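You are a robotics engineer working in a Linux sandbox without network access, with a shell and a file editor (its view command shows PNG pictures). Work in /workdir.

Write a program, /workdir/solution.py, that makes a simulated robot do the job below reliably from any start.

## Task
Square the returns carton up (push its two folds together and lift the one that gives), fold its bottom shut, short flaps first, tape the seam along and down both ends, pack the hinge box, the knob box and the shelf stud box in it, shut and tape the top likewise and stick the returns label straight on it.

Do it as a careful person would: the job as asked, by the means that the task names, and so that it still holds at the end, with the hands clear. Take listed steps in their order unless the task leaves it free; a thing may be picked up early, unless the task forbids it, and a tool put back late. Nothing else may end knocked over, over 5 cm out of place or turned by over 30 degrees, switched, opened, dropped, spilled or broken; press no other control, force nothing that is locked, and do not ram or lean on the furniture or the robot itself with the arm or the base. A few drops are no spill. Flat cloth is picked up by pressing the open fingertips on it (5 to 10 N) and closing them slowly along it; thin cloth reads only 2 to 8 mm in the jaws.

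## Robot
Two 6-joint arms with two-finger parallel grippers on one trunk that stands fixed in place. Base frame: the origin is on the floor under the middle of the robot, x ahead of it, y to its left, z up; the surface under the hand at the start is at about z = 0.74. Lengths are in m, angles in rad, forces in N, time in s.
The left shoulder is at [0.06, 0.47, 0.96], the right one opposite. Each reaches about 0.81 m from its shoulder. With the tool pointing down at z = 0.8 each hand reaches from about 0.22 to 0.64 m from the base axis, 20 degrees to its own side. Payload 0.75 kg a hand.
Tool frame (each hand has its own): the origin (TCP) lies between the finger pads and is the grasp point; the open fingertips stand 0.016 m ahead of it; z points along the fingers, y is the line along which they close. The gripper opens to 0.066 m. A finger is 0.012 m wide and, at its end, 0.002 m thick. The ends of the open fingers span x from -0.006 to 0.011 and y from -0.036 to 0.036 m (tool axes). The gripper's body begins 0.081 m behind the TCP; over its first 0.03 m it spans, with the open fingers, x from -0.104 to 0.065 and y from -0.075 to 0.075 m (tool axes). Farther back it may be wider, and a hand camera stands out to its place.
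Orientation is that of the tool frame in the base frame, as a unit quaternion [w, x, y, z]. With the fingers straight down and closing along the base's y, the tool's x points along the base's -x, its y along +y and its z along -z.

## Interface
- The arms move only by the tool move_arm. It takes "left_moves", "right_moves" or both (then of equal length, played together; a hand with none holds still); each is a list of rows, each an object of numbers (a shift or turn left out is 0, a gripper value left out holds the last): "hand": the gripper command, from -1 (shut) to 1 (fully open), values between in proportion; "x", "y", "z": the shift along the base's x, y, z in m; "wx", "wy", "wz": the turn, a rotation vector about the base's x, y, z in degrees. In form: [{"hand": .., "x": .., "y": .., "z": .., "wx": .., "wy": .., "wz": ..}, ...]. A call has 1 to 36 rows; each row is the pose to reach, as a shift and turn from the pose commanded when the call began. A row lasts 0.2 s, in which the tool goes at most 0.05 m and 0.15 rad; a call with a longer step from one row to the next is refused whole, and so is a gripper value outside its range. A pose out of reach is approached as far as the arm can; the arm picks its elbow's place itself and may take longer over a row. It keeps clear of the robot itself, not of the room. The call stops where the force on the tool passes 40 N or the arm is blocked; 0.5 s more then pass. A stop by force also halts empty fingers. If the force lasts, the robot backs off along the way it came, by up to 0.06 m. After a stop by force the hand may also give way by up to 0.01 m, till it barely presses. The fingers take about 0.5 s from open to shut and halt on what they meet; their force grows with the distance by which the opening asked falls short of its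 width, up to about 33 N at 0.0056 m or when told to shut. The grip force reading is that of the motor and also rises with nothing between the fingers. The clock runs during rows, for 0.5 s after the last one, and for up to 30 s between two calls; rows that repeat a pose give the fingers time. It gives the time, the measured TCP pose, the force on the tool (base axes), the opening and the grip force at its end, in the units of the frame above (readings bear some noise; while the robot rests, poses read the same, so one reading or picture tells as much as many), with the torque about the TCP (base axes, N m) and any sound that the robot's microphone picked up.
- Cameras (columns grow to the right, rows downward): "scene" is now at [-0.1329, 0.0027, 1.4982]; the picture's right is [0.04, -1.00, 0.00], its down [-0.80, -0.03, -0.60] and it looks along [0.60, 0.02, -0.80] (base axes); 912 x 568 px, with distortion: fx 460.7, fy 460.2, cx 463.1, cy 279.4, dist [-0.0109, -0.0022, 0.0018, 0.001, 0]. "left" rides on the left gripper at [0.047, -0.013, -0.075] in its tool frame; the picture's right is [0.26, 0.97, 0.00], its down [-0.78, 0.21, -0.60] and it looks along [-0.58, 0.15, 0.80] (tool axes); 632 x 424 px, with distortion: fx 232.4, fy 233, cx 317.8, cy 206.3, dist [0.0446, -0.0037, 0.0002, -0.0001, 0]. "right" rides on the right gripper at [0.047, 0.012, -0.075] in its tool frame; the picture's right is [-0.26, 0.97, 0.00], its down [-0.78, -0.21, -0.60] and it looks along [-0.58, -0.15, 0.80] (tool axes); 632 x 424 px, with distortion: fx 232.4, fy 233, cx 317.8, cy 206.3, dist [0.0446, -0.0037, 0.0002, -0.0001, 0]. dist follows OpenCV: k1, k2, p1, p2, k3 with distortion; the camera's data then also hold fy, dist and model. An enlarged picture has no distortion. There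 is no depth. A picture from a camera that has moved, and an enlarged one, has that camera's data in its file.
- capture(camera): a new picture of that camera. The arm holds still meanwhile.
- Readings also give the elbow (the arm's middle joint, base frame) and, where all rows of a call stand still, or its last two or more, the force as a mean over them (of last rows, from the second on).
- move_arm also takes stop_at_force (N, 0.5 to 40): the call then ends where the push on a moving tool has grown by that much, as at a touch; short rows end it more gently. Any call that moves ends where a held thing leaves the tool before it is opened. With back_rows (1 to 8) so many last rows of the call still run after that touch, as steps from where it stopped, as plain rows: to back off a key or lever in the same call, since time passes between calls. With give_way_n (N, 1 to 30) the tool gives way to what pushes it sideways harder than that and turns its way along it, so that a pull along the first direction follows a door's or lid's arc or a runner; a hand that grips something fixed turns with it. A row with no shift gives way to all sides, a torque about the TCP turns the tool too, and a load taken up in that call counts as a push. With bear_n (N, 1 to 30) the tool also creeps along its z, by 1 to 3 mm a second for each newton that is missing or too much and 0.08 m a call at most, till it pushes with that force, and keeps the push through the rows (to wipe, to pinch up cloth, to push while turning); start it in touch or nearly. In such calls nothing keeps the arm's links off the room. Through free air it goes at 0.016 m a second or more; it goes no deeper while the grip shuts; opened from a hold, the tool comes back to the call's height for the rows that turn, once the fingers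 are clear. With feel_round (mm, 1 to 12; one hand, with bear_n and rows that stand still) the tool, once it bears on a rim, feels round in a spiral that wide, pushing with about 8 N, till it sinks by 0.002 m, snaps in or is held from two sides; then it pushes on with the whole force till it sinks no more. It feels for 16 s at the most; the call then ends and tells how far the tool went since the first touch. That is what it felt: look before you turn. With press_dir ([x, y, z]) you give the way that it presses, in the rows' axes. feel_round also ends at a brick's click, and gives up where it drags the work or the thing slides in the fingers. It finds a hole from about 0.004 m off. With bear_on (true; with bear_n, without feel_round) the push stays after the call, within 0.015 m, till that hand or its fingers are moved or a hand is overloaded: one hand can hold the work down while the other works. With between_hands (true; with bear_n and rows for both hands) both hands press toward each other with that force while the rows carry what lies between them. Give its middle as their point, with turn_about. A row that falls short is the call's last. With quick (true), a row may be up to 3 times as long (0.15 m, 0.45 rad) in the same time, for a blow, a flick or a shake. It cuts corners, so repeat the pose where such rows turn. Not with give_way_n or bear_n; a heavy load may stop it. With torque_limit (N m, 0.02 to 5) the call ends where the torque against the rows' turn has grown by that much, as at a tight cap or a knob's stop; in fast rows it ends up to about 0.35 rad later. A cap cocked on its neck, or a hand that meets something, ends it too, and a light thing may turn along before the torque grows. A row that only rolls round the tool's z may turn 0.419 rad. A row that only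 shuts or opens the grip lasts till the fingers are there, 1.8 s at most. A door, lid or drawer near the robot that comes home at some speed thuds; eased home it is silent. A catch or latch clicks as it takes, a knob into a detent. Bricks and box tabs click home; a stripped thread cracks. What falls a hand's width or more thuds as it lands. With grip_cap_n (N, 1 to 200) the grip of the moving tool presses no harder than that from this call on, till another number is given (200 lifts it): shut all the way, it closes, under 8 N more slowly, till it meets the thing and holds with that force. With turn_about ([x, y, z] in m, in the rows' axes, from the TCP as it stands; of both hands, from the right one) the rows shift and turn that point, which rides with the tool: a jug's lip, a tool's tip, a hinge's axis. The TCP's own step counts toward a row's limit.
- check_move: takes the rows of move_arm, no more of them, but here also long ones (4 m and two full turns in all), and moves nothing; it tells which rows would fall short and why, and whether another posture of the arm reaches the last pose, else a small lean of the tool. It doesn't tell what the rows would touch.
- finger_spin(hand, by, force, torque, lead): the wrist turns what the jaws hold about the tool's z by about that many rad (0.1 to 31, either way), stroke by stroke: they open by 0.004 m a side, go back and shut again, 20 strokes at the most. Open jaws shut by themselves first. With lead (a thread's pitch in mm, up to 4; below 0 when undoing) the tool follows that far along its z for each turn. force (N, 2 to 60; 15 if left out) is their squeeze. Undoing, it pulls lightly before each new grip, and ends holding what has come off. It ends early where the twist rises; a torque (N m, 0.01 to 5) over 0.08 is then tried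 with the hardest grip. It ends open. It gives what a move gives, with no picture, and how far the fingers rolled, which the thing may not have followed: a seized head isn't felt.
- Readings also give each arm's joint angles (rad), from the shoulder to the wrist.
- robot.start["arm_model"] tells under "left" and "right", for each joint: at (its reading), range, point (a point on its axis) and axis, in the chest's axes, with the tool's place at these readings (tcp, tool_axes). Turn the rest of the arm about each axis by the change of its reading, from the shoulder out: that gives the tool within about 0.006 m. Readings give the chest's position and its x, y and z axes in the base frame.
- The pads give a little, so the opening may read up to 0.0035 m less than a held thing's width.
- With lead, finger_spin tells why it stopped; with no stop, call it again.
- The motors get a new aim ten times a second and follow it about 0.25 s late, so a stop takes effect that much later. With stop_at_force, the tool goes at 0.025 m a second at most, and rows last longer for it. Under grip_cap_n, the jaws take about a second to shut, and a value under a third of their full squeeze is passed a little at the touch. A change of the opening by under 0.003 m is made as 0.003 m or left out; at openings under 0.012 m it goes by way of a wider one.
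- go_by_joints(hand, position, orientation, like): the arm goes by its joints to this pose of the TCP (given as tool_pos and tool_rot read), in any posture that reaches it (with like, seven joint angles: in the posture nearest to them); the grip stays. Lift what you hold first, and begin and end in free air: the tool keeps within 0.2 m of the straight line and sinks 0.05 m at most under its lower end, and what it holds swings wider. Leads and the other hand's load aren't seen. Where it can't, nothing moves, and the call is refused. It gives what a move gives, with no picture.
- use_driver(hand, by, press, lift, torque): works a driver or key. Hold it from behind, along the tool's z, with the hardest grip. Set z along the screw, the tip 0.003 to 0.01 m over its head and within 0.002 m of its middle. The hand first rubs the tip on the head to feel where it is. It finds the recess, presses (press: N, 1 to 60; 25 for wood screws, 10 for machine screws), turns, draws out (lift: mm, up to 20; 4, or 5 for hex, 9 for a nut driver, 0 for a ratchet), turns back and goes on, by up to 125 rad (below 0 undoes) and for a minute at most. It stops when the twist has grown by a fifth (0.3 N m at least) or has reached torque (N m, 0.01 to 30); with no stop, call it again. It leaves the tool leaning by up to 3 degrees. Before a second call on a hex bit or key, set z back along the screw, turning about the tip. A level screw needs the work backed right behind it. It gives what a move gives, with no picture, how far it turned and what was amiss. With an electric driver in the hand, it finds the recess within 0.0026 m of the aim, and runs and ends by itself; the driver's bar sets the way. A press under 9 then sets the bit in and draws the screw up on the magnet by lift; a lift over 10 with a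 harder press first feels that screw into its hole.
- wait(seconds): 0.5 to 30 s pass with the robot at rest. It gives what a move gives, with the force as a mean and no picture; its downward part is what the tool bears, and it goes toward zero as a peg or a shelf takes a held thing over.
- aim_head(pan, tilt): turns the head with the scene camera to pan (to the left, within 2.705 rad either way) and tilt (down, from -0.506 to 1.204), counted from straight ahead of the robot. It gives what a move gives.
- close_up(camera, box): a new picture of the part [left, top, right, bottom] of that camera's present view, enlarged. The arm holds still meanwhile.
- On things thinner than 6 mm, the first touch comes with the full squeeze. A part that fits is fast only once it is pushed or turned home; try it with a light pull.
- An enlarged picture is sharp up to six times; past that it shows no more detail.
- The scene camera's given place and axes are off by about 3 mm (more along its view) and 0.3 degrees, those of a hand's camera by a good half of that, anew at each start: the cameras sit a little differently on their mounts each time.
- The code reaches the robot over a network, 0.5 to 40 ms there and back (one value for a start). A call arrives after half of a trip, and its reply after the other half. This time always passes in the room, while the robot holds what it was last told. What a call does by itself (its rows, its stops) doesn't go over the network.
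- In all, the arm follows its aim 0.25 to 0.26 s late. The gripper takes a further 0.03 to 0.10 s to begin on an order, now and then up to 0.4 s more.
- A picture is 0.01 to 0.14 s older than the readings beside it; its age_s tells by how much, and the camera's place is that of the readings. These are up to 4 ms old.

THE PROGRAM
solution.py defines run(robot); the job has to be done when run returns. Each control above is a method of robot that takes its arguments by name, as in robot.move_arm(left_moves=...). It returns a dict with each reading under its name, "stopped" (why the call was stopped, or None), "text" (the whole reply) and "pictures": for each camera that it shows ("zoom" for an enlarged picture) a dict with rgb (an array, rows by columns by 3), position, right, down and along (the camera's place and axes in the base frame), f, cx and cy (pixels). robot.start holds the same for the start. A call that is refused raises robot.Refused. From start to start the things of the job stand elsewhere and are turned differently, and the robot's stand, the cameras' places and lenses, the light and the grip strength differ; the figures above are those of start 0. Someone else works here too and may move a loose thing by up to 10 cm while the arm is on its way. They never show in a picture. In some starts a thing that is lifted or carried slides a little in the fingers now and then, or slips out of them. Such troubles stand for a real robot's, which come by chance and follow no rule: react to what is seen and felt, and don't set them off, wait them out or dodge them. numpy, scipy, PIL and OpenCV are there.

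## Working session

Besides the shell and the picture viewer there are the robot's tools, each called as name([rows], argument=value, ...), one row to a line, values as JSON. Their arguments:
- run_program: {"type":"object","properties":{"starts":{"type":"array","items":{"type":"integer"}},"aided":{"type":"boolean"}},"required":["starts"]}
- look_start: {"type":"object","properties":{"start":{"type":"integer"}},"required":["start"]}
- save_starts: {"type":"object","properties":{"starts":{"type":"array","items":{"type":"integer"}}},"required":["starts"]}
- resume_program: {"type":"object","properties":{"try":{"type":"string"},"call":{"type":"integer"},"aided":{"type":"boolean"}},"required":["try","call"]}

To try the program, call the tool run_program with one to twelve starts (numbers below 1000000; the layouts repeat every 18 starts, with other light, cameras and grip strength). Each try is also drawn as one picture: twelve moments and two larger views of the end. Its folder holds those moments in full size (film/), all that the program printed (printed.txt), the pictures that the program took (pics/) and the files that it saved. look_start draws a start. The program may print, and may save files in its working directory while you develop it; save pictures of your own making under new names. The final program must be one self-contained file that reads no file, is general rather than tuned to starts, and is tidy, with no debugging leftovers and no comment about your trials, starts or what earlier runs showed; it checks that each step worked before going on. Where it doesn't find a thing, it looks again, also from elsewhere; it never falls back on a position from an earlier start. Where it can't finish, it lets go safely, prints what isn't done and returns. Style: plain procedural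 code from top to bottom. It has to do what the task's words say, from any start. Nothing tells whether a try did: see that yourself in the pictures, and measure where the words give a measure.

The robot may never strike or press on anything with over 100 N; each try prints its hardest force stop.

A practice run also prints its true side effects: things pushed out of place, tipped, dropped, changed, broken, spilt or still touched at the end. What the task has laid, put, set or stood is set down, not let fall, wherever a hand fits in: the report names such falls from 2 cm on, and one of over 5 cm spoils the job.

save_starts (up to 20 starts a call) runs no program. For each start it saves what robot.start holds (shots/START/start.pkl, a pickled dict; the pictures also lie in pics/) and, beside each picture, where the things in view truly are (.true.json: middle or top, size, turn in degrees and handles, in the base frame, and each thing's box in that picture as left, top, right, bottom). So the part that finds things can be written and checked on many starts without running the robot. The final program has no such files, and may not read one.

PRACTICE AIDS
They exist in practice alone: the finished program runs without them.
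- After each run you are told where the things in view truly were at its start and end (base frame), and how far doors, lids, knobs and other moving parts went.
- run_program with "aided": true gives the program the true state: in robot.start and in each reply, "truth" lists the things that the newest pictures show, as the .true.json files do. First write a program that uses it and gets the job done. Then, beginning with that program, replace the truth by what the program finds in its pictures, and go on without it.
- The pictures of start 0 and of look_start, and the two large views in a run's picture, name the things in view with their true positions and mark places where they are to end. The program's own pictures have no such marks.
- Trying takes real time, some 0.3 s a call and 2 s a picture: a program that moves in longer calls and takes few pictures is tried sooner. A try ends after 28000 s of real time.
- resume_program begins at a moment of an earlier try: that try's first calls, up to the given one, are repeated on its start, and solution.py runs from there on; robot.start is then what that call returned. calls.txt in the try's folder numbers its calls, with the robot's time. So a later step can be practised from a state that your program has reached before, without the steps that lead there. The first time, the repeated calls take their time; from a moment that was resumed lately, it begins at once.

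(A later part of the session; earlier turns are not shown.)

```bash
cd /workdir && cat src/a_base.py src/c_poses.py
```

```text
"""Squares up, packs, tapes and labels a returns carton with two arms.

Lengths are in metres and angles in degrees, joint angles in radians. A pose is
(TCP position, tool axes as columns, gripper command or None). For the carton,
u runs along its seam and n points to the left of u. A step that cannot go on
raises RuntimeError; run() then lets go and prints what is left undone.
"""
import cv2
import numpy as np
from scipy.optimize import least_squares, minimize
from scipy.spatial.transform import Rotation

X, Y, Z = np.eye(3)
FLAT = np.array([1.0, 1.0, 0.0])
HANDS = ('left', 'right')
SIDE = {'left': 1, 'right': -1}
TABLE = 0.74

# The arm: upper arm, forearm, wrist to TCP, and the bend in the upper arm.
UPPER, FORE, TOOL, BEND = 0.3059, 0.3, 0.2, 0.1974
REACH = 0.601
TIP = np.array([0.0, 0.0, 0.016])
TIP_EDGE = np.array([0.011, 0.0, 0.016])
FINGERTIP = np.array([0.001, 0.0338, 0.015])
FINGER_END = np.array([(s * x, y, z) for s in (1, -1) for x, y, z in (
    (0.003, 0.033, 0.016), (0.003, 0.0348, 0.016), (0.0145, 0.033, -0.02), (0.0145, 0.0465, -0.02))])
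GRIPPER = np.array(
    [(x, s * y, z) for s in (1, -1) for x, y, z in (
        (0.03, 0.075, -0.081), (-0.03, 0.075, -0.081), (0.03, 0.075, -0.105), (-0.03, 0.075, -0.105),
        (0, 0.075, -0.081), (0.065, 0.025, -0.075), (-0.104, 0.022, -0.081), (-0.12, 0.022, -0.14), (-0.065, 0.022, -0.1),
        (0.04, 0.04, -0.16), (0.04, 0.04, -0.23), (-0.04, 0.04, -0.23))])
FINGERS = np.array(
    [(x, s * y, z) for s in (1, -1) for x, y, z in (
        (0.002, 0.003, 0.016), (0.002, 0.013, -0.02), (0.025, 0.018, -0.055), (-0.025, 0.018, -0.055))])

# The robot, its last readings, the commanded poses and all that has been seen.
S = {}


# ---------------------------------------------------------------- geometry

def vec(*values):
    return np.array(values, float)


def unit(v):
    return np.asarray(v, float) / np.linalg.norm(v)


def sin(degrees):
    return np.sin(np.radians(degrees))


def cos(degrees):
    return np.cos(np.radians(degrees))


def heading(degrees):
    return vec(cos(degrees), sin(degrees), 0)


def bearing(v):
    return np.degrees(np.arctan2(v[1], v[0]))


def wrap(degrees, period=360):
    return (degrees + period / 2) % period - period / 2


def turn(axis, degrees):
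    return Rotation.from_rotvec(unit(axis) * np.radians(degrees)).as_matrix()


def turn_between(a, b):
    """Rotation vector (radians) that takes axes a to axes b."""
    return Rotation.from_matrix(b @ a.T).as_rotvec()


def part_turn(a, b, share):
    return Rotation.from_rotvec(turn_between(a, b) * share).as_matrix() @ a


def at_height(p, z):
    return vec(p[0], p[1], z)


def axes(z, x):
    """Tool axes with the fingers along z and the tool's x as near to x as can be."""
    z = unit(z)
    x = unit(x - z * (x @ z))
    return np.column_stack([x, np.cross(z, x), z])


def leaning(way, lean):
    """Fingers down, tipped by lean toward the level direction way, closing across it."""
    return axes(way * sin(lean) - Z * cos(lean), -way * cos(lean) - Z * sin(lean))


def tip_at(point, R, grip=None, spot=TIP):
    """The pose that puts a spot of the tool on a point."""
    return point - R @ spot, R, grip


def shifted(pose, by):
    return pose[0] + by, pose[1], pose[2]


def gripping(pose, grip):
    return pose[0], pose[1], grip


def jaws(width):
    """Gripper command for an opening."""
    return float(np.clip(width / 0.033 - 1, -1, 1))


# ------------------------------------------------- kinematics and clearance

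def shoulder(hand):
    return vec(0.06, 0.47 * SIDE[hand], 0.96)


def joints(hand, P, R):
    """Azimuth, the slopes of upper arm and forearm and the three wrist angles; and the wrist's distance."""
    wrist = P - TOOL * R[..., 2] - shoulder(hand)
    reach = np.linalg.norm(wrist, axis=-1)
    d = np.clip(reach, 0.05, UPPER + FORE - 1e-4)
    azimuth = np.arctan2(wrist[..., 1], wrist[..., 0])
    slope = np.arctan2(np.hypot(wrist[..., 0], wrist[..., 1]), wrist[..., 2])
    upper = slope - np.arccos((UPPER ** 2 + d * d - FORE ** 2) / (2 * UPPER * d))
    fore = slope + np.arccos((FORE ** 2 + d * d - UPPER ** 2) / (2 * FORE * d))
    base = Rotation.from_euler('ZY', np.stack([azimuth, fore], -1).reshape(-1, 2)).as_matrix()
    M = np.swapaxes(base.reshape(azimuth.shape + (3, 3)), -1, -2) @ R
    return np.stack([azimuth, upper, fore, np.arctan2(M[..., 1, 2], M[..., 0, 2]),
                     np.arccos(np.clip(M[..., 2, 2], -1, 1)), np.arctan2(M[..., 2, 1], -M[..., 2, 0])], -1), reach


def tool_poses(hand, q):
    R = (Rotation.from_euler('ZY', q[:, [0, 2]]) * Rotation.from_euler('ZYZ', q[:, 3:])).as_matrix()
    out = UPPER * np.sin(q[:, 1]) + FORE * np.sin(q[:, 2])
    up = UPPER * np.cos(q[:, 1]) + FORE * np.cos(q[:, 2])
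    return shoulder(hand) + np.stack([out * np.cos(q[:, 0]), out * np.sin(q[:, 0]), up], -1) + TOOL * R[..., 2], R


def block(centre, yaw, length, width, top):
    """An obstacle that stands on the table."""
    return vec(centre[0], centre[1], yaw, length / 2, width / 2, top)


def distance(points, blocks):
    """Distance of each point from the nearest block, below zero inside."""
    nearest = np.full(points.shape[:-1], 1.0)
    for x, y, yaw, a, b, top in blocks:
        dx, dy = points[..., 0] - x, points[..., 1] - y
        gaps = np.stack([np.abs(dx * cos(yaw) + dy * sin(yaw)) - a,
                         np.abs(dy * cos(yaw) - dx * sin(yaw)) - b, points[..., 2] - top])
        nearest = np.minimum(nearest, np.sqrt((np.maximum(gaps, 0) ** 2).sum(0)) + np.minimum(gaps.max(0), 0))
    return nearest


def clearance(points, blocks, shifts):
    """Least distance of the points from the blocks, up to 0.04, for each level shift of them all."""
    least = np.full(len(shifts), 0.04)
    for one in blocks:
        low = points[points[:, 2] < one[5] + 0.04]
        if len(low) and len(shifts):
            least = np.minimum(least, distance(low + shifts[:, None], [one]).min(1))
    return least


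def obstacles(*but):
    return [b for name, blocks in S['blocks'].items() if name not in but for b in blocks]


def hand_points(poses, load=()):
    """Points on the gripper, and on what it holds, for each pose."""
    clouds = []
    for p, R, grip in poses:
        fingers = FINGERS + np.sign(FINGERS) * Y * 0.0165 * (1 + (1 if grip is None else grip))
        clouds.append(p + np.vstack([GRIPPER, fingers, np.reshape(load, (-1, 3))]) @ R.T)
    return np.array(clouds)


def ease(hand, poses, blocks=(), shifts=np.zeros((1, 3)), load=()):
    """Least margin of the poses to the arm's limits and to the blocks, for each shift of them all."""
    P = np.array([pose[0] for pose in poses]) + shifts[:, None]
    q, reach = joints(hand, P, np.array([pose[1] for pose in poses]))
    margin = np.min([REACH - reach, reach - 0.206, 0.15 * (3.0 - np.abs(q[..., 3])),
                     0.15 * (3.0 - np.abs(q[..., 5])), 0.15 * (2.17 - q[..., 4]), 0.15 * (q[..., 4] - 0.15),
                     0.15 * (1.21 + BEND - q[..., 1])], axis=(0, 2))
    hopeful = margin > -0.02
    points = hand_points(poses, load).reshape(-1, 3)
    margin[hopeful] = np.minimum(margin[hopeful], clearance(points, blocks, shifts[hopeful]))
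    return margin


def easiest(hand, ways, blocks, enough=0.02):
    """The margin of the way, a list of poses, that suits the arm best, and its number; earlier ones go first."""
    margins = [min(ease(hand, way, blocks)[0], enough) for way in ways]
    return max(margins), int(np.argmax(margins))


# ------------------------------------------------------------------ motion

def require(condition, trouble):
    if not condition:
        raise RuntimeError(trouble)


def call(control, **arguments):
    robot = S['robot']
    try:
        reply = getattr(robot, control)(**arguments)
    except robot.Refused as refusal:
        raise RuntimeError('the robot refused %s: %s' % (control, refusal))
    if 'left_tool_pos' in reply:
        S['reading'] = reply
    return reply


def as_read(hand):
    w, x, y, z = S['reading'][hand + '_tool_rot']
    return vec(*S['reading'][hand + '_tool_pos']), Rotation.from_quat([x, y, z, w]).as_matrix(), None


def offset(hand, pose, sign=1):
    """Where the hand truly is when its motors read this pose; with sign -1, what they read when it is there."""
    q = joints(hand, *pose[:2])[0]
    P, R = tool_poses(hand, np.array([q, q + sign * S['joint offsets'][hand]]))
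    return pose[0] + P[1] - P[0], R[1], pose[2]


def measured(hand):
    return offset(hand, as_read(hand))


def opening(hand):
    return S['reading'][hand + '_opening']


def force(hand):
    return vec(*S['reading'][hand + '_contact_force'])


def untrimmed(hand):
    (p, R), (dp, dR) = S['command'][hand], S['trim'][hand]
    return p - dp, dR.T @ R, None


def aim(hand, by=(0, 0, 0), grip=None):
    """The pose that the hand was last sent to, shifted by some."""
    p, R, _ = offset(hand, untrimmed(hand))
    return p + by, R, grip


def lag(hand):
    """How far the working point, the TCP or the tape gun's roller, is held back from its command."""
    spot = roller_in_hand() if S['busy'][hand] == 'tape gun' else np.zeros(3)
    (p, R), (at, has, _) = S['command'][hand], as_read(hand)
    return p - at + (R - has) @ spot


def within_reach(hand, p, R):
    wrist = p - TOOL * R[:, 2] - shoulder(hand)
    return p - wrist * max(1 - (REACH - 0.004) / np.linalg.norm(wrist), 0)


def take_stock(hands, fell_short):
    """After a stop the command is the measured pose; after a row that fell short it has to be set so."""
    for hand in hands:
        S['command'][hand], S['trim'][hand] = as_read(hand)[:2], (np.zeros(3), np.eye(3))
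        if fell_short:
            try:
                call('go_by_joints', hand=hand, position=list(S['reading'][hand + '_tool_pos']),
                     orientation=list(S['reading'][hand + '_tool_rot']), like=list(S['reading'][hand + '_joint angles']))
            except RuntimeError as refusal:
                print(refusal)


def drive(ways, speed=0.2, spin=40, **options):
    """Takes the hands through poses, as their motors read them, straight and in step. False if they stopped short."""
    rows = {hand: [] for hand in ways}
    last = {hand: S['command'][hand] for hand in ways}
    for i in range(max(map(len, ways.values()))):
        goals = {}
        for hand, way in ways.items():
            p, R, grip = way[min(i, len(way) - 1)]
            R = S['trim'][hand][1] @ R
            goals[hand] = within_reach(hand, p + S['trim'][hand][0], R), R, grip
        steps = max(1, int(np.ceil(5 * max(
            max(np.linalg.norm(p - last[hand][0]) / speed,
                np.degrees(np.linalg.norm(turn_between(last[hand][1], R))) / spin)
            for hand, (p, R, _) in goals.items()) - 1e-6)))
        for hand, (p, R, grip) in goals.items():
            p0, R0 = last[hand]
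            rows[hand] += [(p0 + (p - p0) * k / steps, part_turn(R0, R, k / steps), grip) for k in range(1, steps + 1)]
            last[hand] = p, R
    for first in range(0, max(map(len, rows.values())), 36):
        arguments = {}
        for hand in ways:
            p0, R0 = S['command'][hand]
            arguments[hand + '_moves'] = [
                dict(zip(('x', 'y', 'z', 'wx', 'wy', 'wz'), np.r_[p - p0, np.degrees(turn_between(R0, R))].tolist()),
                     **({} if grip is None else {'hand': float(grip)}))
                for p, R, grip in rows[hand][first:first + 36]]
        reply = call('move_arm', **arguments, **options)
        S['stopped'] = reply['stopped']
        if reply['stopped'] or 'short by' in reply['text']:
            take_stock(HANDS if reply['stopped'] else ways, not reply['stopped'])
            return False
        for hand in ways:
            S['command'][hand] = rows[hand][first:first + 36][-1][:2]
    return True


def move(left=None, right=None, **options):
    """Takes each hand to a pose or through a list of them."""
    return drive({hand: [offset(hand, pose, -1) for pose in (way if isinstance(way, list) else [way])]
                  for hand, way in zip(HANDS, (left, right)) if way}, **options)


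def move_both(pairs, **options):
    return move([pair[0] for pair in pairs], [pair[1] for pair in pairs], **options)


def nudge(hands, by, **options):
    return move(**{hand: aim(hand, by) for hand in hands}, **options)


def grip(hands, command, squeeze=200):
    return move(**{hand: [aim(hand, grip=command)] * 5 for hand in hands}, grip_cap_n=squeeze)


def retrim(hand, dp, dR=np.eye(3)):
    """Adds to the offset that the hand's later poses get, and gives the pose to send it to anew."""
    goal = aim(hand)
    S['trim'][hand] = S['trim'][hand][0] + dp, dR @ S['trim'][hand][1]
    return goal


def settle(hands):
    """Trims the command until the soft arm reads where it was sent."""
    for _ in range(2):
        goals = {}
        for hand in hands:
            (p, R, _), (at, has, _) = aim(hand), measured(hand)
            if np.linalg.norm(p - at) > 0.003 or np.linalg.norm(turn_between(has, R)) > 0.03:
                goals[hand] = retrim(hand, np.clip(p - at, -0.035, 0.035), R @ has.T)
        if not goals:
            return
        move(**goals)


def ease_off():
    """Drops what made up for a load; what stays makes up for the arms' own weight."""
    for hand in HANDS:
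        S['trim'][hand] = Z * 0.008, S['trim'][hand][1]


def relief(hand, most):
    """The lift that eases a hand which bears down with more than this force."""
    return Z * 0.0003 * max(force(hand)[2] - most, 0)


def bear_through(pairs, most):
    """Takes both hands through their poses under a load, making up for their give. False if that passes most."""
    for pair in pairs:
        if not move_both([pair], speed=0.06) or max(np.linalg.norm(lag(hand)) for hand in HANDS) > most:
            return False
        for hand in HANDS:
            retrim(hand, 0.7 * (aim(hand)[0] - measured(hand)[0]))
    return True


def lower(hand, pose, slack=0.009):
    """Feels its way down to a pose, making up for the arm's drift. False if something holds the hand up."""
    for _ in range(16):
        miss = pose[0] - measured(hand)[0]
        if miss[2] > -0.002 or lag(hand)[2] < -0.015 or force(hand)[2] > 18:
            break
        move(**{hand: (aim(hand)[0] + miss * FLAT * 0.7 + Z * max(miss[2], -0.009), pose[1], None)}, speed=0.05)
    retrim(hand, aim(hand)[0] - measured(hand)[0])
    return miss[2] > -slack


def posture(hand, pose, bent_back=False):
    """Joint angles for a pose, with the wrist bent the usual way or back."""
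    q = joints(hand, *pose[:2])[0]
    return np.r_[q[:3], q[3] - np.pi * np.sign(q[3]), -q[4], q[5] - np.pi * np.sign(q[5])] if bent_back else q


def swing(hand, a, b):
    """Poses, a row apart, from one posture to another with all joints turning evenly."""
    P, R = tool_poses(hand, np.linspace(a, b, 101))
    turns = Rotation.from_matrix(R[1:] @ np.swapaxes(R[:-1], 1, 2)).magnitude()
    rows = np.cumsum(np.r_[0, np.maximum(np.linalg.norm(np.diff(P, axis=0), axis=1) / 0.045, turns / 0.14)])
< truncated lines 397-457 >
... until each has stalled and is held back by depth. False if one meets nothing.

    An arm at rest may stick for the first 0.02 of its command, so that much is not taken for a touch.
    """
    held, step = {hand: -0.02 for hand in hands}, max(depth / 2, 0.004)
    while most > 0:
        steps = {hand: np.clip(depth - held[hand], 0.003, step) for hand in hands
                 if (held[hand] < depth - 0.001 or lag(hand)[2] > -depth / 2) and force(hand)[2] < hardest}
        if not steps:
            return True
        before, most = {hand: lag(hand)[2] for hand in steps}, most - max(steps.values())
        if not move(**{hand: aim(hand, -Z * steps[hand]) for hand in steps}, speed=0.05):
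            break
        for hand in steps:
            grown = before[hand] - lag(hand)[2]
            held[hand] = held[hand] + grown if grown > steps[hand] * 0.45 or held[hand] > 0.006 else 0
    return False


def pinch_between(way, depth):
    """Brings the hands together, the right one along way, until what is between them holds them back by depth."""
    held = 0
    for _ in range(8):
        before = (lag('right') - lag('left')) @ way
        move(aim('left', -way * 0.003), aim('right', way * 0.003), speed=0.05)
        grown = (lag('right') - lag('left')) @ way - before
        held = held + grown if grown > 0.0036 or held > 0.005 else 0
        if held > depth:
            return


def start_up(robot):
    S.update(robot=robot, reading=robot.start, load={hand: () for hand in HANDS},
             busy={hand: None for hand in HANDS}, misses={'flap': 0, 'label': 0})
    S['gun in hand'], S['gun astray'], S['flaps'] = GUN_AS_TAKEN, False, (0, 0)
    S['eye offsets'], S['joint offsets'] = np.zeros(6), {hand: np.zeros(6) for hand in HANDS}
    S['command'] = {hand: as_read(hand)[:2] for hand in HANDS}
    S['trim'] = {hand: (np.zeros(3), np.eye(3)) for hand in HANDS}
    S['blocks'] = {'robot': [block((-0.1, 0), 0, 0.578, 1.4, 0.834)]
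                   + [block(shoulder(hand), 0, 0.14, 0.14, 1.0) for hand in HANDS]}


# ------------------------------------------------------ poses for the steps
# Each function gives poses, or (left, right) pairs of them, for a carton whose middle is at O and whose seam
# has the heading yaw. The same poses serve to choose the places to work at and to do the work.

def dragging(hand, point, lean, swerve=0):
    """Shut fingertips on a point, leaning out from the shoulder."""
    return tip_at(point, leaning(heading(bearing(point - shoulder(hand)) + swerve), lean), -1, TIP_EDGE)


def showing(hand, x, y, way, lean, roll):
    """Open fingers over the table, side on to the head."""
    side = SIDE[hand]
    return tip_at(vec(x, y * side - 0.05, 0.875), leaning(heading(way * side), lean) @ turn(Z, roll * side), 1)


def on_box(centre, way, lean, above, grip):
    """Fingers astride a box whose length lies along way."""
    return tip_at(at_height(centre, TABLE + 0.015 + above) + way * 0.017, leaning(way, lean), grip)


def at_folds(F, yaw, gap, skew=0):
    """Open fingertips against the two folds of the lying carton, whose walls stand at skew."""
    u, share = heading(yaw), max(skew - 25, 0) / 65
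    return (tip_at(F - u * (0.185 + gap), leaning(u, 45 + 5 * share), 1),
            tip_at(F + u * (0.035 + gap + 0.15 * cos(skew)) + Z * 0.15 * sin(skew), leaning(-u, 30 + 25 * share), 1))


def on_flap(hinge, yaw, rise, grip):
    """Pinches a flap that points from its hinge toward the robot, risen by some degrees."""
    along = Z * sin(rise) - heading(yaw + 90) * cos(rise)
    return hinge + along * 0.055, axes(-along, heading(yaw)), grip


def upper_hinge(F, yaw, skew):
    """Where the upper bottom flap of the lying tube is hinged."""
    return F + heading(yaw) * (0.15 * cos(skew) - 0.075) - heading(yaw + 90) * 0.05 + Z * (0.004 + 0.15 * sin(skew))


def standing_up(O, skew):
    """Carries the upper bottom flap of the lying tube up and over, so that it comes to stand around O."""
    height = 0.15 * sin(skew)
    feet = at_height(O, TABLE) - X * height / 2 - Y * 0.04 * cos(skew)
    radius, last = np.hypot(0.175, height), np.degrees(np.arctan2(0.175, -height))
    return [on_flap(feet + (Z * sin(a) - X * cos(a)) * radius, -90, rise, -1)
            for a, rise in zip(np.linspace(75, last, 5), np.linspace(75, 88, 5))]


def short_flap_pinch(O, yaw, skew, lean, grip, bends=(0, 0)):
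    """Fingers astride both short flaps of the standing tube, which are bent inward by some degrees."""
    u, e = heading(yaw), heading(yaw + skew)
    pair = []
    for s, bend in zip((-1, 1), bends):
        out = np.cross(e, Z) * s
        along = Z * cos(lean) + out * sin(lean)
        pair.append((O + u * s * 0.1115 - e * 0.015 + Z * 0.048 + (Z * cos(bend) - out * sin(bend)) * 0.055,
                     turn(np.cross(e, along), 22) @ axes(-along, -e), grip))
    return pair


def folding(O, way, half, angle, radius, lean):
    """Open fingers on the backs of two facing flaps that stand at an angle; way runs from the left to the right one."""
    spot = vec(-0.006 + 0.017 * np.clip((angle - 30) / 50, 0, 1), 0, 0.016)
    return [tip_at(O + Z * 0.05 - inward * half + (inward * sin(angle) + Z * cos(angle)) * radius
                   + (Z * sin(angle) - inward * cos(angle)) * 0.0035, leaning(inward, lean), 1, spot)
            for inward in (way, -way)]


def first_folds(O, yaw):
    return [folding(O - Z * 0.002, heading(yaw), 0.11, *stage) for stage in (
        (-25, 0.062, 38), (15, 0.062, 38), (35, 0.06, 38), (55, 0.055, 38), (75, 0.05, 38), (110, 0.042, 38),
        (138, 0.04, 32))]


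def deep_folds(O, yaw):
    """Shut fingertips push the short flaps on, down between the standing long ones and out toward their walls."""
    u, n = heading(yaw), heading(yaw + 90)
    return [[tip_at(O + Z * 0.0475 + n * 0.03 - inward * 0.11 + (inward * sin(angle) + Z * cos(angle)) * radius
                    + (Z * sin(angle) - inward * cos(angle)) * 0.005, axes(n * 0.32 + inward * slant - Z, -n), -1)
             for inward in (u, -u)] for angle, radius, slant in (
        (40, 0.055, 0.35), (70, 0.05, 0.35), (95, 0.047, 0.32), (120, 0.043, 0.24), (145, 0.04, 0.12), (170, 0.04, 0.03))]


def closing(O, yaw, angle, backer=None):
    """Open fingers on the backs of both long flaps; a backer stays against its wall instead."""
    return [folding(O + Z * 0.001 + heading(yaw) * 0.01, heading(yaw - 90), 0.075,
                    *((0, -0.015, 45) if hand == backer else (angle, 0.064 - angle * 1e-4, 55)))[i]
            for i, hand in enumerate(HANDS)]


def turning(O, yaw, corner, gap, shut=True):
    """Open fingers astride two opposite corners; corner is the heading in which the left one of these points.

    The hands lie flatter and lower on a carton that is not shut, to keep off its standing flaps.
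    """
    u, n, out = heading(yaw), heading(yaw + 90), heading(corner)
    lean, height = (38, 0.025) if shut else (58, -0.005)
    swerve = np.clip(90 - corner, -28, 28)
    spot = u * HALF_LONG * np.sign(out @ u) + n * HALF_WIDE * np.sign(out @ n) + out * gap - heading(corner - swerve) * 0.033
    way, middle = heading(corner + swerve), O + Z * height
    return tip_at(middle + spot, leaning(-way, lean), 1), tip_at(middle - spot, leaning(way, lean), 1)


def turning_round(O, shut=True):
    """The ends of the strokes that turn the carton all the way round."""
    return [turning(O, corner - side, corner, 0.02, shut) for corner in (44, 136) for side in (45, 135)]


def lid(O):
    """The middle of the carton's shut upper face."""
    return O + Z * 0.055


def on_lid(O, yaw, along, across, above, hand, grip):
    """Fingertips on the shut long flaps, reaching in from the hand's side."""
    n = heading(yaw + 90)
    return tip_at(lid(O) + heading(yaw) * along + n * across + Z * above, leaning(-n * SIDE[hand], 58), grip, TIP_EDGE)


def holding_seam(O, yaw, above):
    """The left fingers come down along the swing of their flap, lie across the near half of the seam and keep both flaps down."""
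    return on_lid(O, yaw, -0.071, max(0.4 * above - 0.029, -0.021), above, 'left', 0)


def backing(O, yaw, gap):
    """The open left fingertips stand behind the near wall, opposite the tape gun's roller."""
    u = heading(yaw)
    return tip_at(lid(O) - u * (HALF_LONG + gap) - Z * 0.03, leaning(u, 28), 1, vec(-0.006, 0, 0.016))


def gun_axes(yaw, tilt):
    nose = heading(yaw) * cos(tilt) - Z * sin(tilt)
    top = heading(yaw) * sin(tilt) + Z * cos(tilt)
    return np.column_stack([nose, top, np.cross(nose, top)])


def gun_in_hand():
    """The gun's middle and axes in the right tool's frame."""
    return S['gun in hand']


def roller_in_hand():
    offset, in_hand = gun_in_hand()
    return offset + in_hand @ ROLLER


def gun_load():
    offset, in_hand = gun_in_hand()
    return offset + np.vstack([gun_parts()['roll'][::3], gun_parts()['roller'][::5]]) @ in_hand.T


def holding_gun(point, R, spot=ROLLER):
    """The right hand's pose that gives the gun the axes R and puts a spot of it on a point."""
    offset, in_hand = gun_in_hand()
    return tip_at(point, R @ in_hand.T, -1, offset + in_hand @ spot)


def rolling_up(gun, swerve):
    """From the gun on its side, the right hand rolls it upright on its nose, and lifts it."""
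    middle, R = lying_gun(*gun)
    nose, upright = middle + R @ NOSE, gun_axes(swerve, 40)
    return ([holding_gun(nose + Z * 0.005 * min(share * 10, 1), part_turn(R, upright, share), NOSE)
             for share in np.linspace(0, 0.7, 8)] + [holding_gun(nose + vec(-0.05, 0, 0.08), upright, NOSE)])


def hanging(gun, goal, side, lean):
    """The right hand lifts the gun by its handle's end, and lowers it at goal so that its nose trails and it lies down."""
    (middle, R), (there, Q) = lying_gun(*gun), lying_gun(*goal)
    down = leaning(Q[:, 0] * side * gun[3] * goal[3], 0)
    return ([(middle + R @ GUN_END + Z * up, leaning(R[:, 0] * side, lean), -1) for up in (-0.005, 0.15, 0.31)]
            + [(there + Q @ (GUN_END + X * on) + Z * up, turn(np.cross(Q[:, 0], Z), tilt) @ down, -1) for on, up, tilt in (
                (0.2, 0.3, 0), (0.2, 0.29, 40), (0.13, 0.262, 40), (0.06, 0.24, 40), (-0.02, 0.19, 35), (-0.02, 0.12, 20), (0, 0, 0))])


def taping(O, yaw, along, above, tilt=96):
    """The gun, nose down, with its roller's axle this far along the seam and over the lid.

    At the usual tilt the push on the lid shows as a torque on the grip, but not as one that pries it open.
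    """
    return holding_gun(lid(O) + heading(yaw) * along + Z * above, gun_axes(yaw, tilt))


def rolling_over(O, yaw, roll, gap, pitch, lean=62):
    """The left fingertips are the pivot; the open right hand rolls the carton by the other long wall.

    Only the very ends of the fingers grip on card, so the right hand has to stay nearly square to the wall.
    """
    n, up = heading(yaw + 90), Z * cos(roll) + heading(yaw) * sin(roll)
    R, middle = axes(n * cos(pitch) - up * sin(pitch), -up * cos(pitch) - n * sin(pitch)), O + up * 0.016
    return (tip_at(middle + n * (HALF_WIDE + gap) + Z * 0.004, leaning(heading(yaw * 0.5 - 80), lean), -1),
            tip_at(middle - n * (HALF_WIDE + gap), R, 1, vec(0.002, 0, 0.016)))


def flipping(start, yaw, end, end_yaw, gap=0):
    high = at_height(start, 0.945), at_height(end, 0.935)
    return ([rolling_over(start, yaw, 180, gap, -10)]
            + [rolling_over(high[0] + (high[1] - high[0]) * k, yaw + (end_yaw - yaw) * k, 180 - 180 * k, gap, 6 * k - 3)
               for k in np.linspace(0, 1, 13)]
            + [rolling_over(end + Z * 0.02, end_yaw, 0, gap, 5, 48), rolling_over(end, end_yaw, 0, gap, 7, 46)])


def releasing(O, yaw):
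    return [rolling_over(O + Z * up, yaw, 0, gap, pitch, 46) for up, gap, pitch in ((0.003, 0.014, 8), (0.03, 0.032, 14), (0.14, 0.05, 40))]


def beside(O, yaw, across, above, lean):
    """Open fingertips at both sides of the seam."""
    n = heading(yaw + 90)
    return [tip_at(O + Z * above + n * s * across, leaning(-n * s, lean), 1) for s in (1, -1)]


def spreading(O, yaw):
    return [beside(O, yaw, *stage) for stage in (
        (0.04, 0.15, 45), (0.04, 0.103, 42), (0.09, 0.098, 40), (0.115, 0.078, 35), (0.12, 0.053, 32), (0.117, 0.03, 30))]


def in_carton(O, yaw, along, above, across=0):
    """The left hand with a box across the open carton, this far above its floor; near an end it leans off the flap."""
    n = heading(yaw + 90)
    middle = O + heading(yaw) * along + n * (across - 0.003)
    p, R, _ = on_box(middle, -n, 16, 0.007 + above, None)
    lean = turn(n, 600 * (np.clip(along, -0.027, 0.027) - along))
    return at_height(middle, p[2]) + lean @ ((p - middle) * FLAT), lean @ R, None


def entering(O, yaw):
    """The left hand brings a box in over the spread long flap, between the standing short ones."""
    return [in_carton(O, yaw, 0, above, across) for above, across in ((0.175, 0.2), (0.17, 0.07), (0.125, 0))]


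def short_folds(O, yaw):
    """Shut fingertips reach in from the sides: the left behind the near flap, the right behind the far one."""
    u = heading(yaw)
    stages = [(angle, np.interp(angle, (50, 130), (0.058, 0.046)), np.interp(angle, (0, 140), (45, 20)))
              for angle in (-30, *range(0, 161, 10))]
    return [[tip_at(O + Z * 0.0475 - inward * 0.11 + (inward * sin(angle) + Z * cos(angle)) * radius
                    + (Z * sin(angle) - inward * cos(angle)) * 0.006, leaning(heading(yaw + way), lean), -1)
             for inward, way in ((u, -65), (-u, 82))] for angle, radius, lean in stages]


def long_folds(O, yaw):
    """The long flaps are started from outside, those of the top from below, as they have been spread."""
    start = ([closing(O, yaw, -45)] if O[2] == BOTTOM_UP else
             [beside(O, yaw, *stage) for stage in ((0.175, 0.06, 55), (0.135, 0.068, 55), (0.11, 0.098, 55))])
    return start + [closing(O, yaw, angle) for angle in range(0, 33, 4)]


def holding_label(point, yaw, pitch, grip):
    """The left hand, closing up and down, with its fingers pitched down along the heading yaw."""
    z = heading(yaw) * cos(pitch) - Z * sin(pitch)
    return point, axes(z, heading(yaw + 90)), grip


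def at_feeder(label, along, above, pitch, swerve):
    """Half open fingertips, one over the other, this far in from the label's free end."""
    centre, yaw = label
    R = holding_label(centre, yaw + swerve, pitch, None)[1]
    return tip_at(centre + heading(yaw) * (along - LABEL_LONG / 2) + Z * above, R, 0.4)


def label_spot(O, yaw):
    return lid(O) + heading(yaw + 90) * 0.025


def over_lid(O, yaw, above, swerve=0, back=0.058):
    """The left hand holds the label's near end over its place."""
    return holding_label(label_spot(O, yaw) - heading(yaw) * back + Z * above, yaw + swerve, 20, -1)


def dabbing(point, yaw):
    return tip_at(point, leaning(heading(yaw + 90), 30), -1, TIP_EDGE)
```

```bash
cd /workdir && cat src/d_places.py src/e_find.py src/f_boxes.py
```

```text
# ---------------------------------------------------------- places to work
# For a carton over the origin with its seam at some heading, each to_... function gives what a step needs:
# the poses of the left hand, those of the right hand, points that the carton and the tape gun take up,
# and how far behind the table's near edge the carton's middle has to lie. Any further items are ways of a hand
# to something else, of which the carton has to leave one open.

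PLACES = np.array([(x, y, 0) for x in np.arange(0.31, 0.52, 0.01) for y in np.arange(-0.3, 0.1, 0.01)])
SEAM_YAWS = (-20, -30, -10, 0, 10)
SETBACK = {BOTTOM_UP: 0.115, UPRIGHT: 0.085}
LYING, BOTTOM, TOP = Z * TABLE, Z * BOTTOM_UP, Z * UPRIGHT


def footprint(yaw, half_long=HALF_LONG, half_wide=HALF_WIDE):
    return [heading(yaw) * a * half_long + heading(yaw + 90) * b * half_wide + Z * 0.75
            for a in np.linspace(-1, 1, 7) for b in np.linspace(-1, 1, 5)]


def to_square(yaw):
    left, right = zip(at_folds(LYING, yaw, 0.022), at_folds(LYING, yaw, 0, 40), at_folds(LYING, yaw, 0, 88))
    pinch = on_flap(upper_hinge(LYING, yaw, 48), yaw, 45, 0.6)
    return left, right + (pinch, shifted(pinch, -0.03 * pinch[1][:, 2])), footprint(yaw, 0.185, 0.125), 0.06


def to_stand(yaw):
    left, right = short_flap_pinch(BOTTOM, yaw, 48, 15, 0.6)
    return [left], [right] + standing_up(BOTTOM, 48), footprint(yaw, 0.165, 0.07), 0.09


def to_fold_short(yaw):
    pairs = [short_flap_pinch(BOTTOM, yaw, skew, 4, -1) for skew in (70, 90, 120, 150)]
    return (*zip(*pairs, *first_folds(BOTTOM, yaw), *deep_folds(BOTTOM, yaw)), footprint(yaw), 0.1)


def to_turn(z, shut):
    disc = [point for yaw in range(0, 180, 30) for point in footprint(yaw, HALF_LONG + 0.01, HALF_WIDE + 0.008)]
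    return lambda yaw: (*zip(*turning_round(Z * z, shut)), disc, SETBACK[z])


def to_tape(z):
    def needs(yaw):
        poses = [taping(Z * z, yaw, *spot) for spot in ((-0.015, 0.012), (0.11, 0.06), (0.155, 0.05, WALL_TILT), (0.155, -0.045, WALL_TILT))]
        gun = hand_points(poses, gun_load())[:, len(GRIPPER) + len(FINGERS):].reshape(-1, 3)
        return [holding_seam(Z * z, yaw, 0), backing(Z * z, yaw, 0.015)], poses, footprint(yaw) + list(gun), SETBACK[z]
    return needs


def to_shut(z):
    def needs(yaw):
        left, right = zip(*long_folds(Z * z, yaw)[::2], *[closing(Z * z, yaw, angle, hand) for angle in (60, 90) for hand in HANDS])
        hold, tape, solid, setback = to_tape(z)(yaw)
        return [*left, *hold, holding_seam(Z * z, yaw, 0.075)], [*right, *tape], solid, setback
    return needs


def to_lift(yaw):
    return (*zip(*flipping(BOTTOM, yaw, TOP, yaw)[:2]), footprint(yaw), 0.11)


def to_pack(yaw):
    left, right = zip(*flipping(BOTTOM, yaw, TOP, yaw)[1:], *releasing(TOP, yaw), *spreading(TOP, yaw), *short_folds(TOP, yaw)[::2])
    boxes = [in_carton(TOP, yaw, along, above) for _, along, above in PACKING] + entering(TOP, yaw)[1:]
    legs = [heading(yaw) * 0.17 * cos(a) + heading(yaw + 90) * side * HALF_WIDE + Z * (0.937 + 0.17 * sin(a))
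            for a in (-40, -20, 0, 20) for side in (-1, 1)]
    shut_left, shut_right, solid, setback = to_shut(UPRIGHT)(yaw)
    return list(left) + boxes + shut_left, list(right) + shut_right, solid + legs, setback


def to_label(yaw):
    spot, u = label_spot(TOP, yaw), heading(yaw)
    return ([over_lid(TOP, yaw, 0.08), over_lid(TOP, yaw, 0.01, back=0.085)],
            [dabbing(spot + u * along, yaw) for along in (-0.04, 0.05)], footprint(yaw), 0.085, *label_ways())


def margin(needs, yaw, blocks, places):
    left, right, solid, setback, *passages = needs(yaw)
    margins = [clearance(np.array(solid), blocks, places), places[:, 0] - S['near edge'] - setback]
    if passages:
        carton = [block(TOP, yaw, 2 * HALF_LONG, 2 * HALF_WIDE, lid(TOP)[2])]
        margins.append(np.max([clearance(hand_points(way).reshape(-1, 3), carton, -places) for way in passages], axis=0))
    return np.min(margins + [ease(hand, poses, blocks, places) for hand, poses in zip(HANDS, (left, right)) if poses], axis=0)


def choose(needs, yaws, here, blocks):
    """The place near here and the heading that suit a step best, and the margin that they leave."""
    best = None
    for rank, yaw in enumerate(yaws):
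        margins = margin(needs, yaw, blocks, PLACES)
        scores = np.minimum(margins, 0.025) - 0.05 * np.linalg.norm(PLACES - here * FLAT, axis=1) - 0.001 * rank
        if best is None or scores.max() > best[0]:
            best = scores.max(), PLACES[scores.argmax()], yaw, margins[scores.argmax()]
    return best[1:]


def suits(needs, O, yaw, best):
    """Whether the step can as well be done where the carton is."""
    return margin(needs, yaw, obstacles('carton'), (O * FLAT)[None])[0] > min(0.012, best - 0.006)


def plan_work():
    """Notes the room that the work on the carton will take, so that the boxes can be kept out of it."""
    blocks = obstacles('carton', *BOXES)
    here, yaw = S['carton']
    cloud = []
    for needs, yaws in ((to_square, (-90, -80, -100)), (to_stand, [-90]), (to_fold_short, [-90]),
                        (to_turn(BOTTOM_UP, False), [0]), (to_shut(BOTTOM_UP), SEAM_YAWS),
                        (to_turn(BOTTOM_UP, True), [0]), (to_pack, SEAM_YAWS)):
        here, yaw, _ = choose(needs, yaws, here, blocks)
        left, right, solid, _ = needs(yaw)
        cloud += [here + solid, here + hand_points(list(left) + list(right)).reshape(-1, 3)]
    S['work room'] = np.vstack(cloud)
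    S['packing place'] = here, yaw


# ---------------------------------------------------------- keeping track

def face(pan, tilt=0.9):
    if S.get('gaze') != (pan, tilt):
        call('aim_head', pan=pan, tilt=tilt)
        S['gaze'] = pan, tilt
    return look()


def search(what, finder):
    """Looks for a thing from the head; if need be with the empty hands out of the way and from other angles."""
    found = finder(face(-0.1))
    if found:
        return found
    stand_clear([hand for hand in HANDS if not S['busy'][hand]])
    for gaze in ((-0.1, 0.95), (-0.5, 0.9), (0.3, 0.9), (-0.1, 0.7)):
        found = finder(face(*gaze))
        if found:
            face(-0.1)
            return found
    raise RuntimeError('I cannot find ' + what)


def see(what, finder, place):
    """Finds a thing in an enlarged view of where it was, else by a search."""
    if what in S:
        found = finder(look_close(place(S[what]), 0.3))
        if found and np.linalg.norm(place(found) - place(S[what])) < 0.06:
            S[what] = found
            return found
    found = search('the ' + what, finder)
    S[what] = finder(look_close(place(found), 0.3)) or found
    return S[what]


def box_block(name, centre, yaw):
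    return block(centre, yaw, *BOXES[name][1:3], TABLE + BOXES[name][3])


def see_box(name):
    """Finds a box from the head or, where something hides it, with the left hand's camera."""
    try:
        see(name, lambda picture: find_box(picture, name), lambda found: found[0])
    except RuntimeError:
        S[name] = peer_for_box(name)
    S['blocks'][name] = [box_block(name, *S[name])]
    return S[name]


def peer_for_box(name):
    last = [S[name][0]] if name in S else []
    for spot in last + [vec(x, y, 0) for y in (0.3, 0.1, -0.1) for x in (0.3, 0.5)]:
        way = unit((spot - shoulder('left')) * FLAT)
        pose = raised('left', tip_at(at_height(spot, 0.96) - way * 0.06, leaning(way, 10), 1), 0.01)
        if ease('left', [pose], obstacles())[0] > 0:
            travel(left=pose, exact=False)
            found = find_box(look('left'), name)
            if found:
                return found
    raise RuntimeError('I cannot find the ' + name)


def see_label():
    centre, yaw = see('label', find_label, lambda found: found[0])
    S['blocks']['feeder'] = [block(centre + heading(yaw) * 0.026, yaw, 0.12, 0.118, LABEL_HEIGHT),
                             block(centre, yaw, LABEL_LONG, LABEL_WIDE, LABEL_HEIGHT)]
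    return centre, yaw


def see_gun():
    found = see('tape gun', find_gun, lambda found: lying_gun(*found)[0])
    middle, R = lying_gun(*found)
    S['blocks']['gun'] = [block(middle + R @ spot, found[2], length, width, TABLE + 0.058) for spot, length, width in (
        (ROLL, 0.1, 0.1), (vec(-0.09, -0.0175, 0), 0.13, 0.024), (vec(0.11, -0.035, 0), 0.09, 0.06))]
    return found


def note_carton(O, yaw, shape):
    """Notes where the carton is; shape holds the corners of its panels for a carton over the origin along x."""
    size = np.ptp(shape, axis=(0, 1))
    S['carton'], S['carton shape'] = (O, yaw), shape
    S['blocks']['carton'] = [block(O, yaw, size[0], size[1], shape[..., 2].max() + 0.004)]


def see_carton(parts, z, rest=(), steps=(), stiffness=0.0):
    """Finds the carton by a model of it; gives the model's values after x, y and yaw."""
    O, yaw = S['carton']

    def finder(picture):
        values, match = find_carton(picture, parts, (O[0], O[1], yaw, *rest), (0.01, 0.01, 4, *steps), stiffness)
        return match > 0.82 and list(values)

    x, y, yaw, *rest = finder(look_close(at_height(O, z + 0.03), 0.46)) or search('the carton', finder)
    note_carton(vec(x, y, z), yaw, parts(0, 0, 0, *rest))
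    return rest


def follow_carton():
    """Notes where the carton is now, unless the hands hide it. Gives how far it has shifted and turned."""
    (O, yaw), shape = S['carton'], S['carton shape']
    (x, y, now), match = find_carton(look_close(O + Z * 0.03, 0.46), lambda x, y, yaw: shape @ turn(Z, yaw).T + (x, y, 0),
                                     (O[0], O[1], yaw), (0.01, 0.01, 4))
    if match > 0.82:
        note_carton(vec(x, y, O[2]), now, shape)
    return np.linalg.norm(S['carton'][0] - O), abs(S['carton'][1] - yaw)


def approach(left=None, right=None):
    """Brings the hands up to the carton as it was last seen, and makes sure that it has not been moved meanwhile."""
    travel(left, right)
    shift, turned = follow_carton()
    require(shift < 0.016 and turned < 8, 'the carton has been moved')


def see_flat():
    see_carton(lambda x, y, yaw: lying_panels(x, y, yaw, 2), TABLE)
    return S['carton']


def see_tube(skew):
    """Finds the carton on its feet with all flaps open; gives the angle between its walls and its short flaps' bends."""
    skew, *flaps = see_carton(lambda *values: standing_panels(BOTTOM_UP, *values), BOTTOM_UP, (skew, 0, 0, 0, 0),
                              (8, 10, 10, 10, 10), vec(0, 0, 0, 0, 1, 1, 1, 1) * 0.001)
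    return skew, flaps[2:]


def see_standing():
    """Finds the squared carton, whose upper flaps stand about as noted (long ones, short ones)."""
    z, (long, short) = S['carton'][0][2], S['flaps']
    if min(long, short) >= 90:
        see_carton(lambda x, y, yaw: standing_panels(z, x, y, yaw, 90, 90, 90, 90, 90), z)
    else:
        see_carton(lambda x, y, yaw, *flaps: standing_panels(z, x, y, yaw, 90, *flaps), z, (long, long, short, short),
                   (10, 10, 10, 10), vec(0, 0, 0, 1, 1, 1, 1) * 0.001)
    return S['carton']


def survey():
    stand_clear()
    S['near edge'], S['left edge'], S['blocks']['leaflet'], S['drawings'] = search('the table', find_table)
    see_label()
    see_gun()
    for name in BOXES:
        see_box(name)
    card = search('the carton', lambda picture: patches(morph(picture['card'], cv2.MORPH_OPEN, 3), 1))[0]
    S['carton'] = on_level(S['scene view'], middle_of(card), TABLE), -90
    see_flat()
    see_flat()


def adopt(offsets):
    S['eye offsets'] = offsets[:6]
    for hand, (azimuth, upper, elbow, *wrist) in zip(HANDS, offsets[6:].reshape(2, 6)):
        S['joint offsets'][hand] = vec(azimuth, upper, upper + elbow, *wrist)


def calibrate():
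    """Shows the fingertips to the head in many poses, and finds from that how its camera and the joints are off."""
    adopt(np.zeros(18))
    sightings = []
    for stance in ((0.38, 0.4, -70, 10, 0), (0.36, 0.34, 30, 10, 0), (0.36, 0.36, -120, 35, 0), (0.46, 0.3, -130, 20, -60),
                   (0.46, 0.16, -100, 35, 0), (0.42, 0.1, -120, 40, -45), (0.42, 0.1, -90, 60, 0), (0.36, 0.1, -90, 65, 80),
                   (0.4, 0.1, -60, 45, 45), (0.36, 0.1, -90, 15, 0)):
        poses = {hand: showing(hand, *stance) for hand in HANDS if ease(hand, [showing(hand, *stance)], obstacles())[0] > 0.01}
        if poses:
            travel(**poses, exact=False)
        for hand in poses:
            picture = look_close(as_read(hand)[0], 0.2)
            for side in (1, -1):
                pixel = find_fingertip(picture, as_read(hand), side)
                if pixel is not None:
                    camera = {key: picture[key] for key in ('position', 'right', 'down', 'along', 'f', 'cx', 'cy')}
                    sightings.append((hand, as_read(hand), side, camera, pixel))
    require(min(sum(seen[0] == hand for seen in sightings) for hand in HANDS) > 4, 'I cannot see my fingertips')
    usual = np.r_[0.003, 0.003, 0.007, np.radians([0.3, 0.3, 0.3] + [0.4, 0.4, 0.4, 2, 2, 3] * 2)]

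    def misfit(shares):
        adopt(shares * usual)
        misses = []
        for hand, pose, side, camera, pixel in sightings:
            p, R, _ = offset(hand, pose)
            miss = (project(true_view(camera, 'scene'), p + R @ (FINGERTIP * (1, side, 1))) - pixel) / camera['f'] / 0.002
            misses.append(miss / np.sqrt(1 + np.linalg.norm(miss) / 2))
        return np.concatenate(misses + [shares])

    adopt(least_squares(misfit, np.zeros(18), max_nfev=15).x * usual)


def get_bearings():
    persist(survey)
    persist(calibrate)
    persist(survey)
    plan_work()


# --------------------------------------------------------------- the boxes


def astride(centre, yaw, grasp, above, grip):
    """Fingers astride a box in a grasp: by how much they are turned from its length, their lean, and how far they hold back."""
    turned, lean, back = grasp
    return on_box(centre - heading(yaw + 180 * round(turned / 180)) * back, heading(yaw + turned), lean, above, grip)


def box_grasp(hand, centre, yaw, blocks, grasps=NEAT_GRASPS):
    """The margin of the best grasp on a box, and that grasp."""
    room, best = easiest(hand, [[astride(centre, yaw, grasp, above, 1) for above in (0, 0.06)] for grasp in grasps], blocks, 0.012)
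    return room, grasps[best]


def rough_grasps(name):
    """A narrow box may be taken askew; it turns straight between the fingers."""
    askew = min(1100 * (0.063 - BOXES[name][2]), 25)
    return [(end + askew * k, lean, 0.02 * abs(k) or back) for k in (0, 0.6, -0.6, 1, -1) for back in (0, 0.025)[:2 - bool(k)]
            for lean in (16, 28, 40, 50) for end in (0, 180)]


def take_box(hand, name, grasp):
    """Picks a box up, aiming by the hand's own camera."""
    centre, yaw = S[name]
    _, length, width, height = BOXES[name]
    travel(**{hand: astride(centre, yaw, grasp, 0.06, 1)})
    for above in (0.04, None):
        found = find_box(look(hand), name)
        require(found and np.linalg.norm(found[0] - centre) < 0.03, 'the %s is not under the hand' % name)
        centre, yaw = found[0], yaw + wrap(found[1] - yaw, 180)
        if above:
            move(**{hand: astride(centre, yaw, grasp, above, 1)})
            settle([hand])
    move(**{hand: astride(centre, yaw, grasp, 0.033, 1)}, speed=0.06)
    require(lower(hand, astride(centre, yaw, grasp, 0, 1)), 'a finger has landed on or beside the ' + name)
    grip([hand], -1, 15)
    require(0.022 < opening(hand) < 0.06, 'the fingers have missed the ' + name)
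    p, R, _ = measured(hand)
    S['load'][hand] = (cuboid(centre, turn(Z, yaw + grasp[0]), vec(length, width, height)) - p) @ R
    S['busy'][hand], S['taken at'] = name, aim(hand)
    del S['blocks'][name]
    require(move(**{hand: raised(hand, aim(hand), 0.05)}, speed=0.12), 'the %s has slipped' % name)


def set_down(hand, pose):
    """Lowers the held box from just above the pose until it stands, and opens the fingers a little."""
    name = S['busy'][hand]
    move(**{hand: shifted(pose, Z * 0.016)}, speed=0.1)
    settle([hand])
    for _ in range(12):
        if measured(hand)[0][2] < pose[0][2] - 0.005 or force(hand)[2] > 8:
            break
        nudge([hand], -Z * 0.004, speed=0.05)
    require(opening(hand) > 0.022, 'the %s has slipped' % name)
    require(measured(hand)[0][2] < pose[0][2] + 0.014, 'the %s has landed on something' % name)
    grip([hand], jaws(opening(hand) + 0.012))
    S['busy'][hand], S['load'][hand] = None, ()


def put_box_back(hand):
    travel(**{hand: shifted(S['taken at'], Z * 0.05)}, exact=False)
    set_down(hand, S['taken at'])


def leeway(name, spots, yaw):
    """How well a box could stay at each spot: clear of the work, in the left hand's reach for packing, and in sight.

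    Of the spots that are in the way, those are better from which the left hand can take it on.
    """
    blocks = obstacles(name, 'carton') + [block(*S['packing place'], 0.24, 0.3, 0.9)]
    reach = np.max([ease('left', [astride(0 * Z, yaw, grasp, above, 1) for above in (0, 0.06)], blocks, spots)
                    for grasp in NEAT_GRASPS], axis=0)
    apart = clearance(S['work room'], [box_block(name, 0 * Z, yaw)], -spots)
    hidden = clearance(np.outer((0.02, 0.06, 0.11), (-0.75, -0.38, 1)) + Z * 0.77, blocks, spots) < 0.01
    return np.minimum(reach - 0.006, apart - 0.015) - 0.006 * hidden + 2 * np.minimum(reach - 0.015, 0) * (apart < 0.015)


def parking_place(hand, name, grasp):
    """The best place at which this hand can put a box down: its leeway, the middle and the box's heading."""
    spots = np.array([(x, y, 0) for x in np.arange(S['near edge'] + 0.05, 0.6, 0.02)
                      for y in np.arange(-0.16, S['left edge'] - 0.05, 0.02)])
    blocks, best = obstacles(name), (-1, None)
    for yaw in range(-150, 181, 30):
        room = np.minimum(ease(hand, [astride(0 * Z, yaw, (0, *grasp[1:]), above, 1) for above in (0, 0.06)], blocks, spots),
                          clearance(np.array(footprint(yaw, 0.06, 0.05)), blocks, spots))
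        free = spots[room > 0.006]
        if len(free):
            later = leeway(name, free, yaw)
            scores = (np.minimum(later, 0.02) + 0.5 * np.minimum(room[room > 0.006], 0.02)
                      - 0.01 * np.linalg.norm(free - S[name][0] * FLAT, axis=1) + 0.01 * free[:, 1])
            k = scores.argmax()
            best = max(best, (scores[k], (later[k], free[k], yaw)), key=lambda found: found[0])
    return best[1]


def slide(hand, name, top, by, depth):
    """Presses a fingertip on the top of a thing and draws it over the table. False if the arm has no room for that."""
    ways = [[dragging(hand, top + shift, lean, swerve) for shift in (Z * 0.03, 0 * Z, by)]
            for lean in (15, 28, 40, 50) for swerve in (0, 35, -35, 70, -70)]
    room, best = easiest(hand, ways, obstacles(name), 0.015)
    if room > 0.008:
        travel(**{hand: ways[best][0]})
        require(press([hand], depth), 'the fingertip has missed the ' + name)
        nudge([hand], by + unit(by) * 0.008, speed=0.04)
        nudge([hand], Z * 0.05)
        stand_clear([hand])
    return room > 0.008


def drag_box(name, takers):
    """Slides a box, with a fingertip on its top, to where one of these hands can grasp it easily. False if it cannot."""
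    centre, yaw = S[name]
    top, blocks = at_height(centre, TABLE + BOXES[name][3]), obstacles(name)
    body = footprint(yaw, BOXES[name][1] / 2, BOXES[name][2] / 2) + centre * FLAT
    for by in (heading(a) * far for far in (0.04, 0.07, 0.11) for a in range(180, 540, 30)):
        if (clearance(body, blocks, np.outer((0.4, 0.7, 1), by)).min() > 0.003 and centre[0] + by[0] > S['near edge'] + 0.04
                and max(box_grasp(hand, centre + by, yaw, blocks, rough_grasps(name)[:16])[0] for hand in takers) > 0.0115):
            if any(slide(hand, name, top, by, 0.007) for hand in HANDS):
                return True
    return False


def carry_box(name, hand, grasp):
    """Carries a box to the best place within this hand's reach. False if that is hardly better than where it is."""
    centre, yaw = S[name]
    now, place = leeway(name, (centre * FLAT)[None], yaw)[0], parking_place(hand, name, grasp)
    if not place or place[0] < now + 0.006 or place[0] < 0 and np.linalg.norm(place[1] - centre * FLAT) < 0.035:
        return False
    take_box(hand, name, grasp)
    pose = astride(*place[1:], (0, *grasp[1:]), 0, None)
    travel(**{hand: shifted(pose, Z * 0.05)}, exact=False)
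    set_down(hand, pose)
    S[name] = at_height(place[1], centre[2]), place[2]
    S['blocks'][name] = [box_block(name, *S[name])]
    move(**{hand: raised(hand, aim(hand), 0.06)})
    stand_clear([hand])
    return True


def shift_box(name):
    """Moves a box one step toward a place where it may stay. False if no hand can bring it to a better one."""
    see_box(name)
    room, grasp = {}, {}
    for hand in HANDS:
        room[hand], grasp[hand] = box_grasp(hand, *S[name], obstacles(name), rough_grasps(name))
    cramped = [hand for hand in HANDS if room[hand] < 0.01]
    moved = (any(carry_box(name, hand, grasp[hand]) for hand in HANDS if hand not in cramped)
             or cramped and drag_box(name, cramped)
             or any(carry_box(name, hand, grasp[hand]) for hand in cramped if room[hand] > -0.002))
    return bool(moved and see_box(name))


def clear_boxes(least=0.0):
    """Moves the boxes that have less leeway than this, those first that are easiest to take."""
    settled = []
    for name in BOXES:
        see_box(name)
    for _ in range(10):
        names = [name for name in BOXES if name not in settled and leeway(name, (S[name][0] * FLAT)[None], S[name][1])[0] < least]
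        if names:
            name = max(names, key=lambda name: box_grasp('left', *S[name], obstacles(name), rough_grasps(name)[:8])[0])
            settled = [] if persist(shift_box, name) else settled + [name]
```

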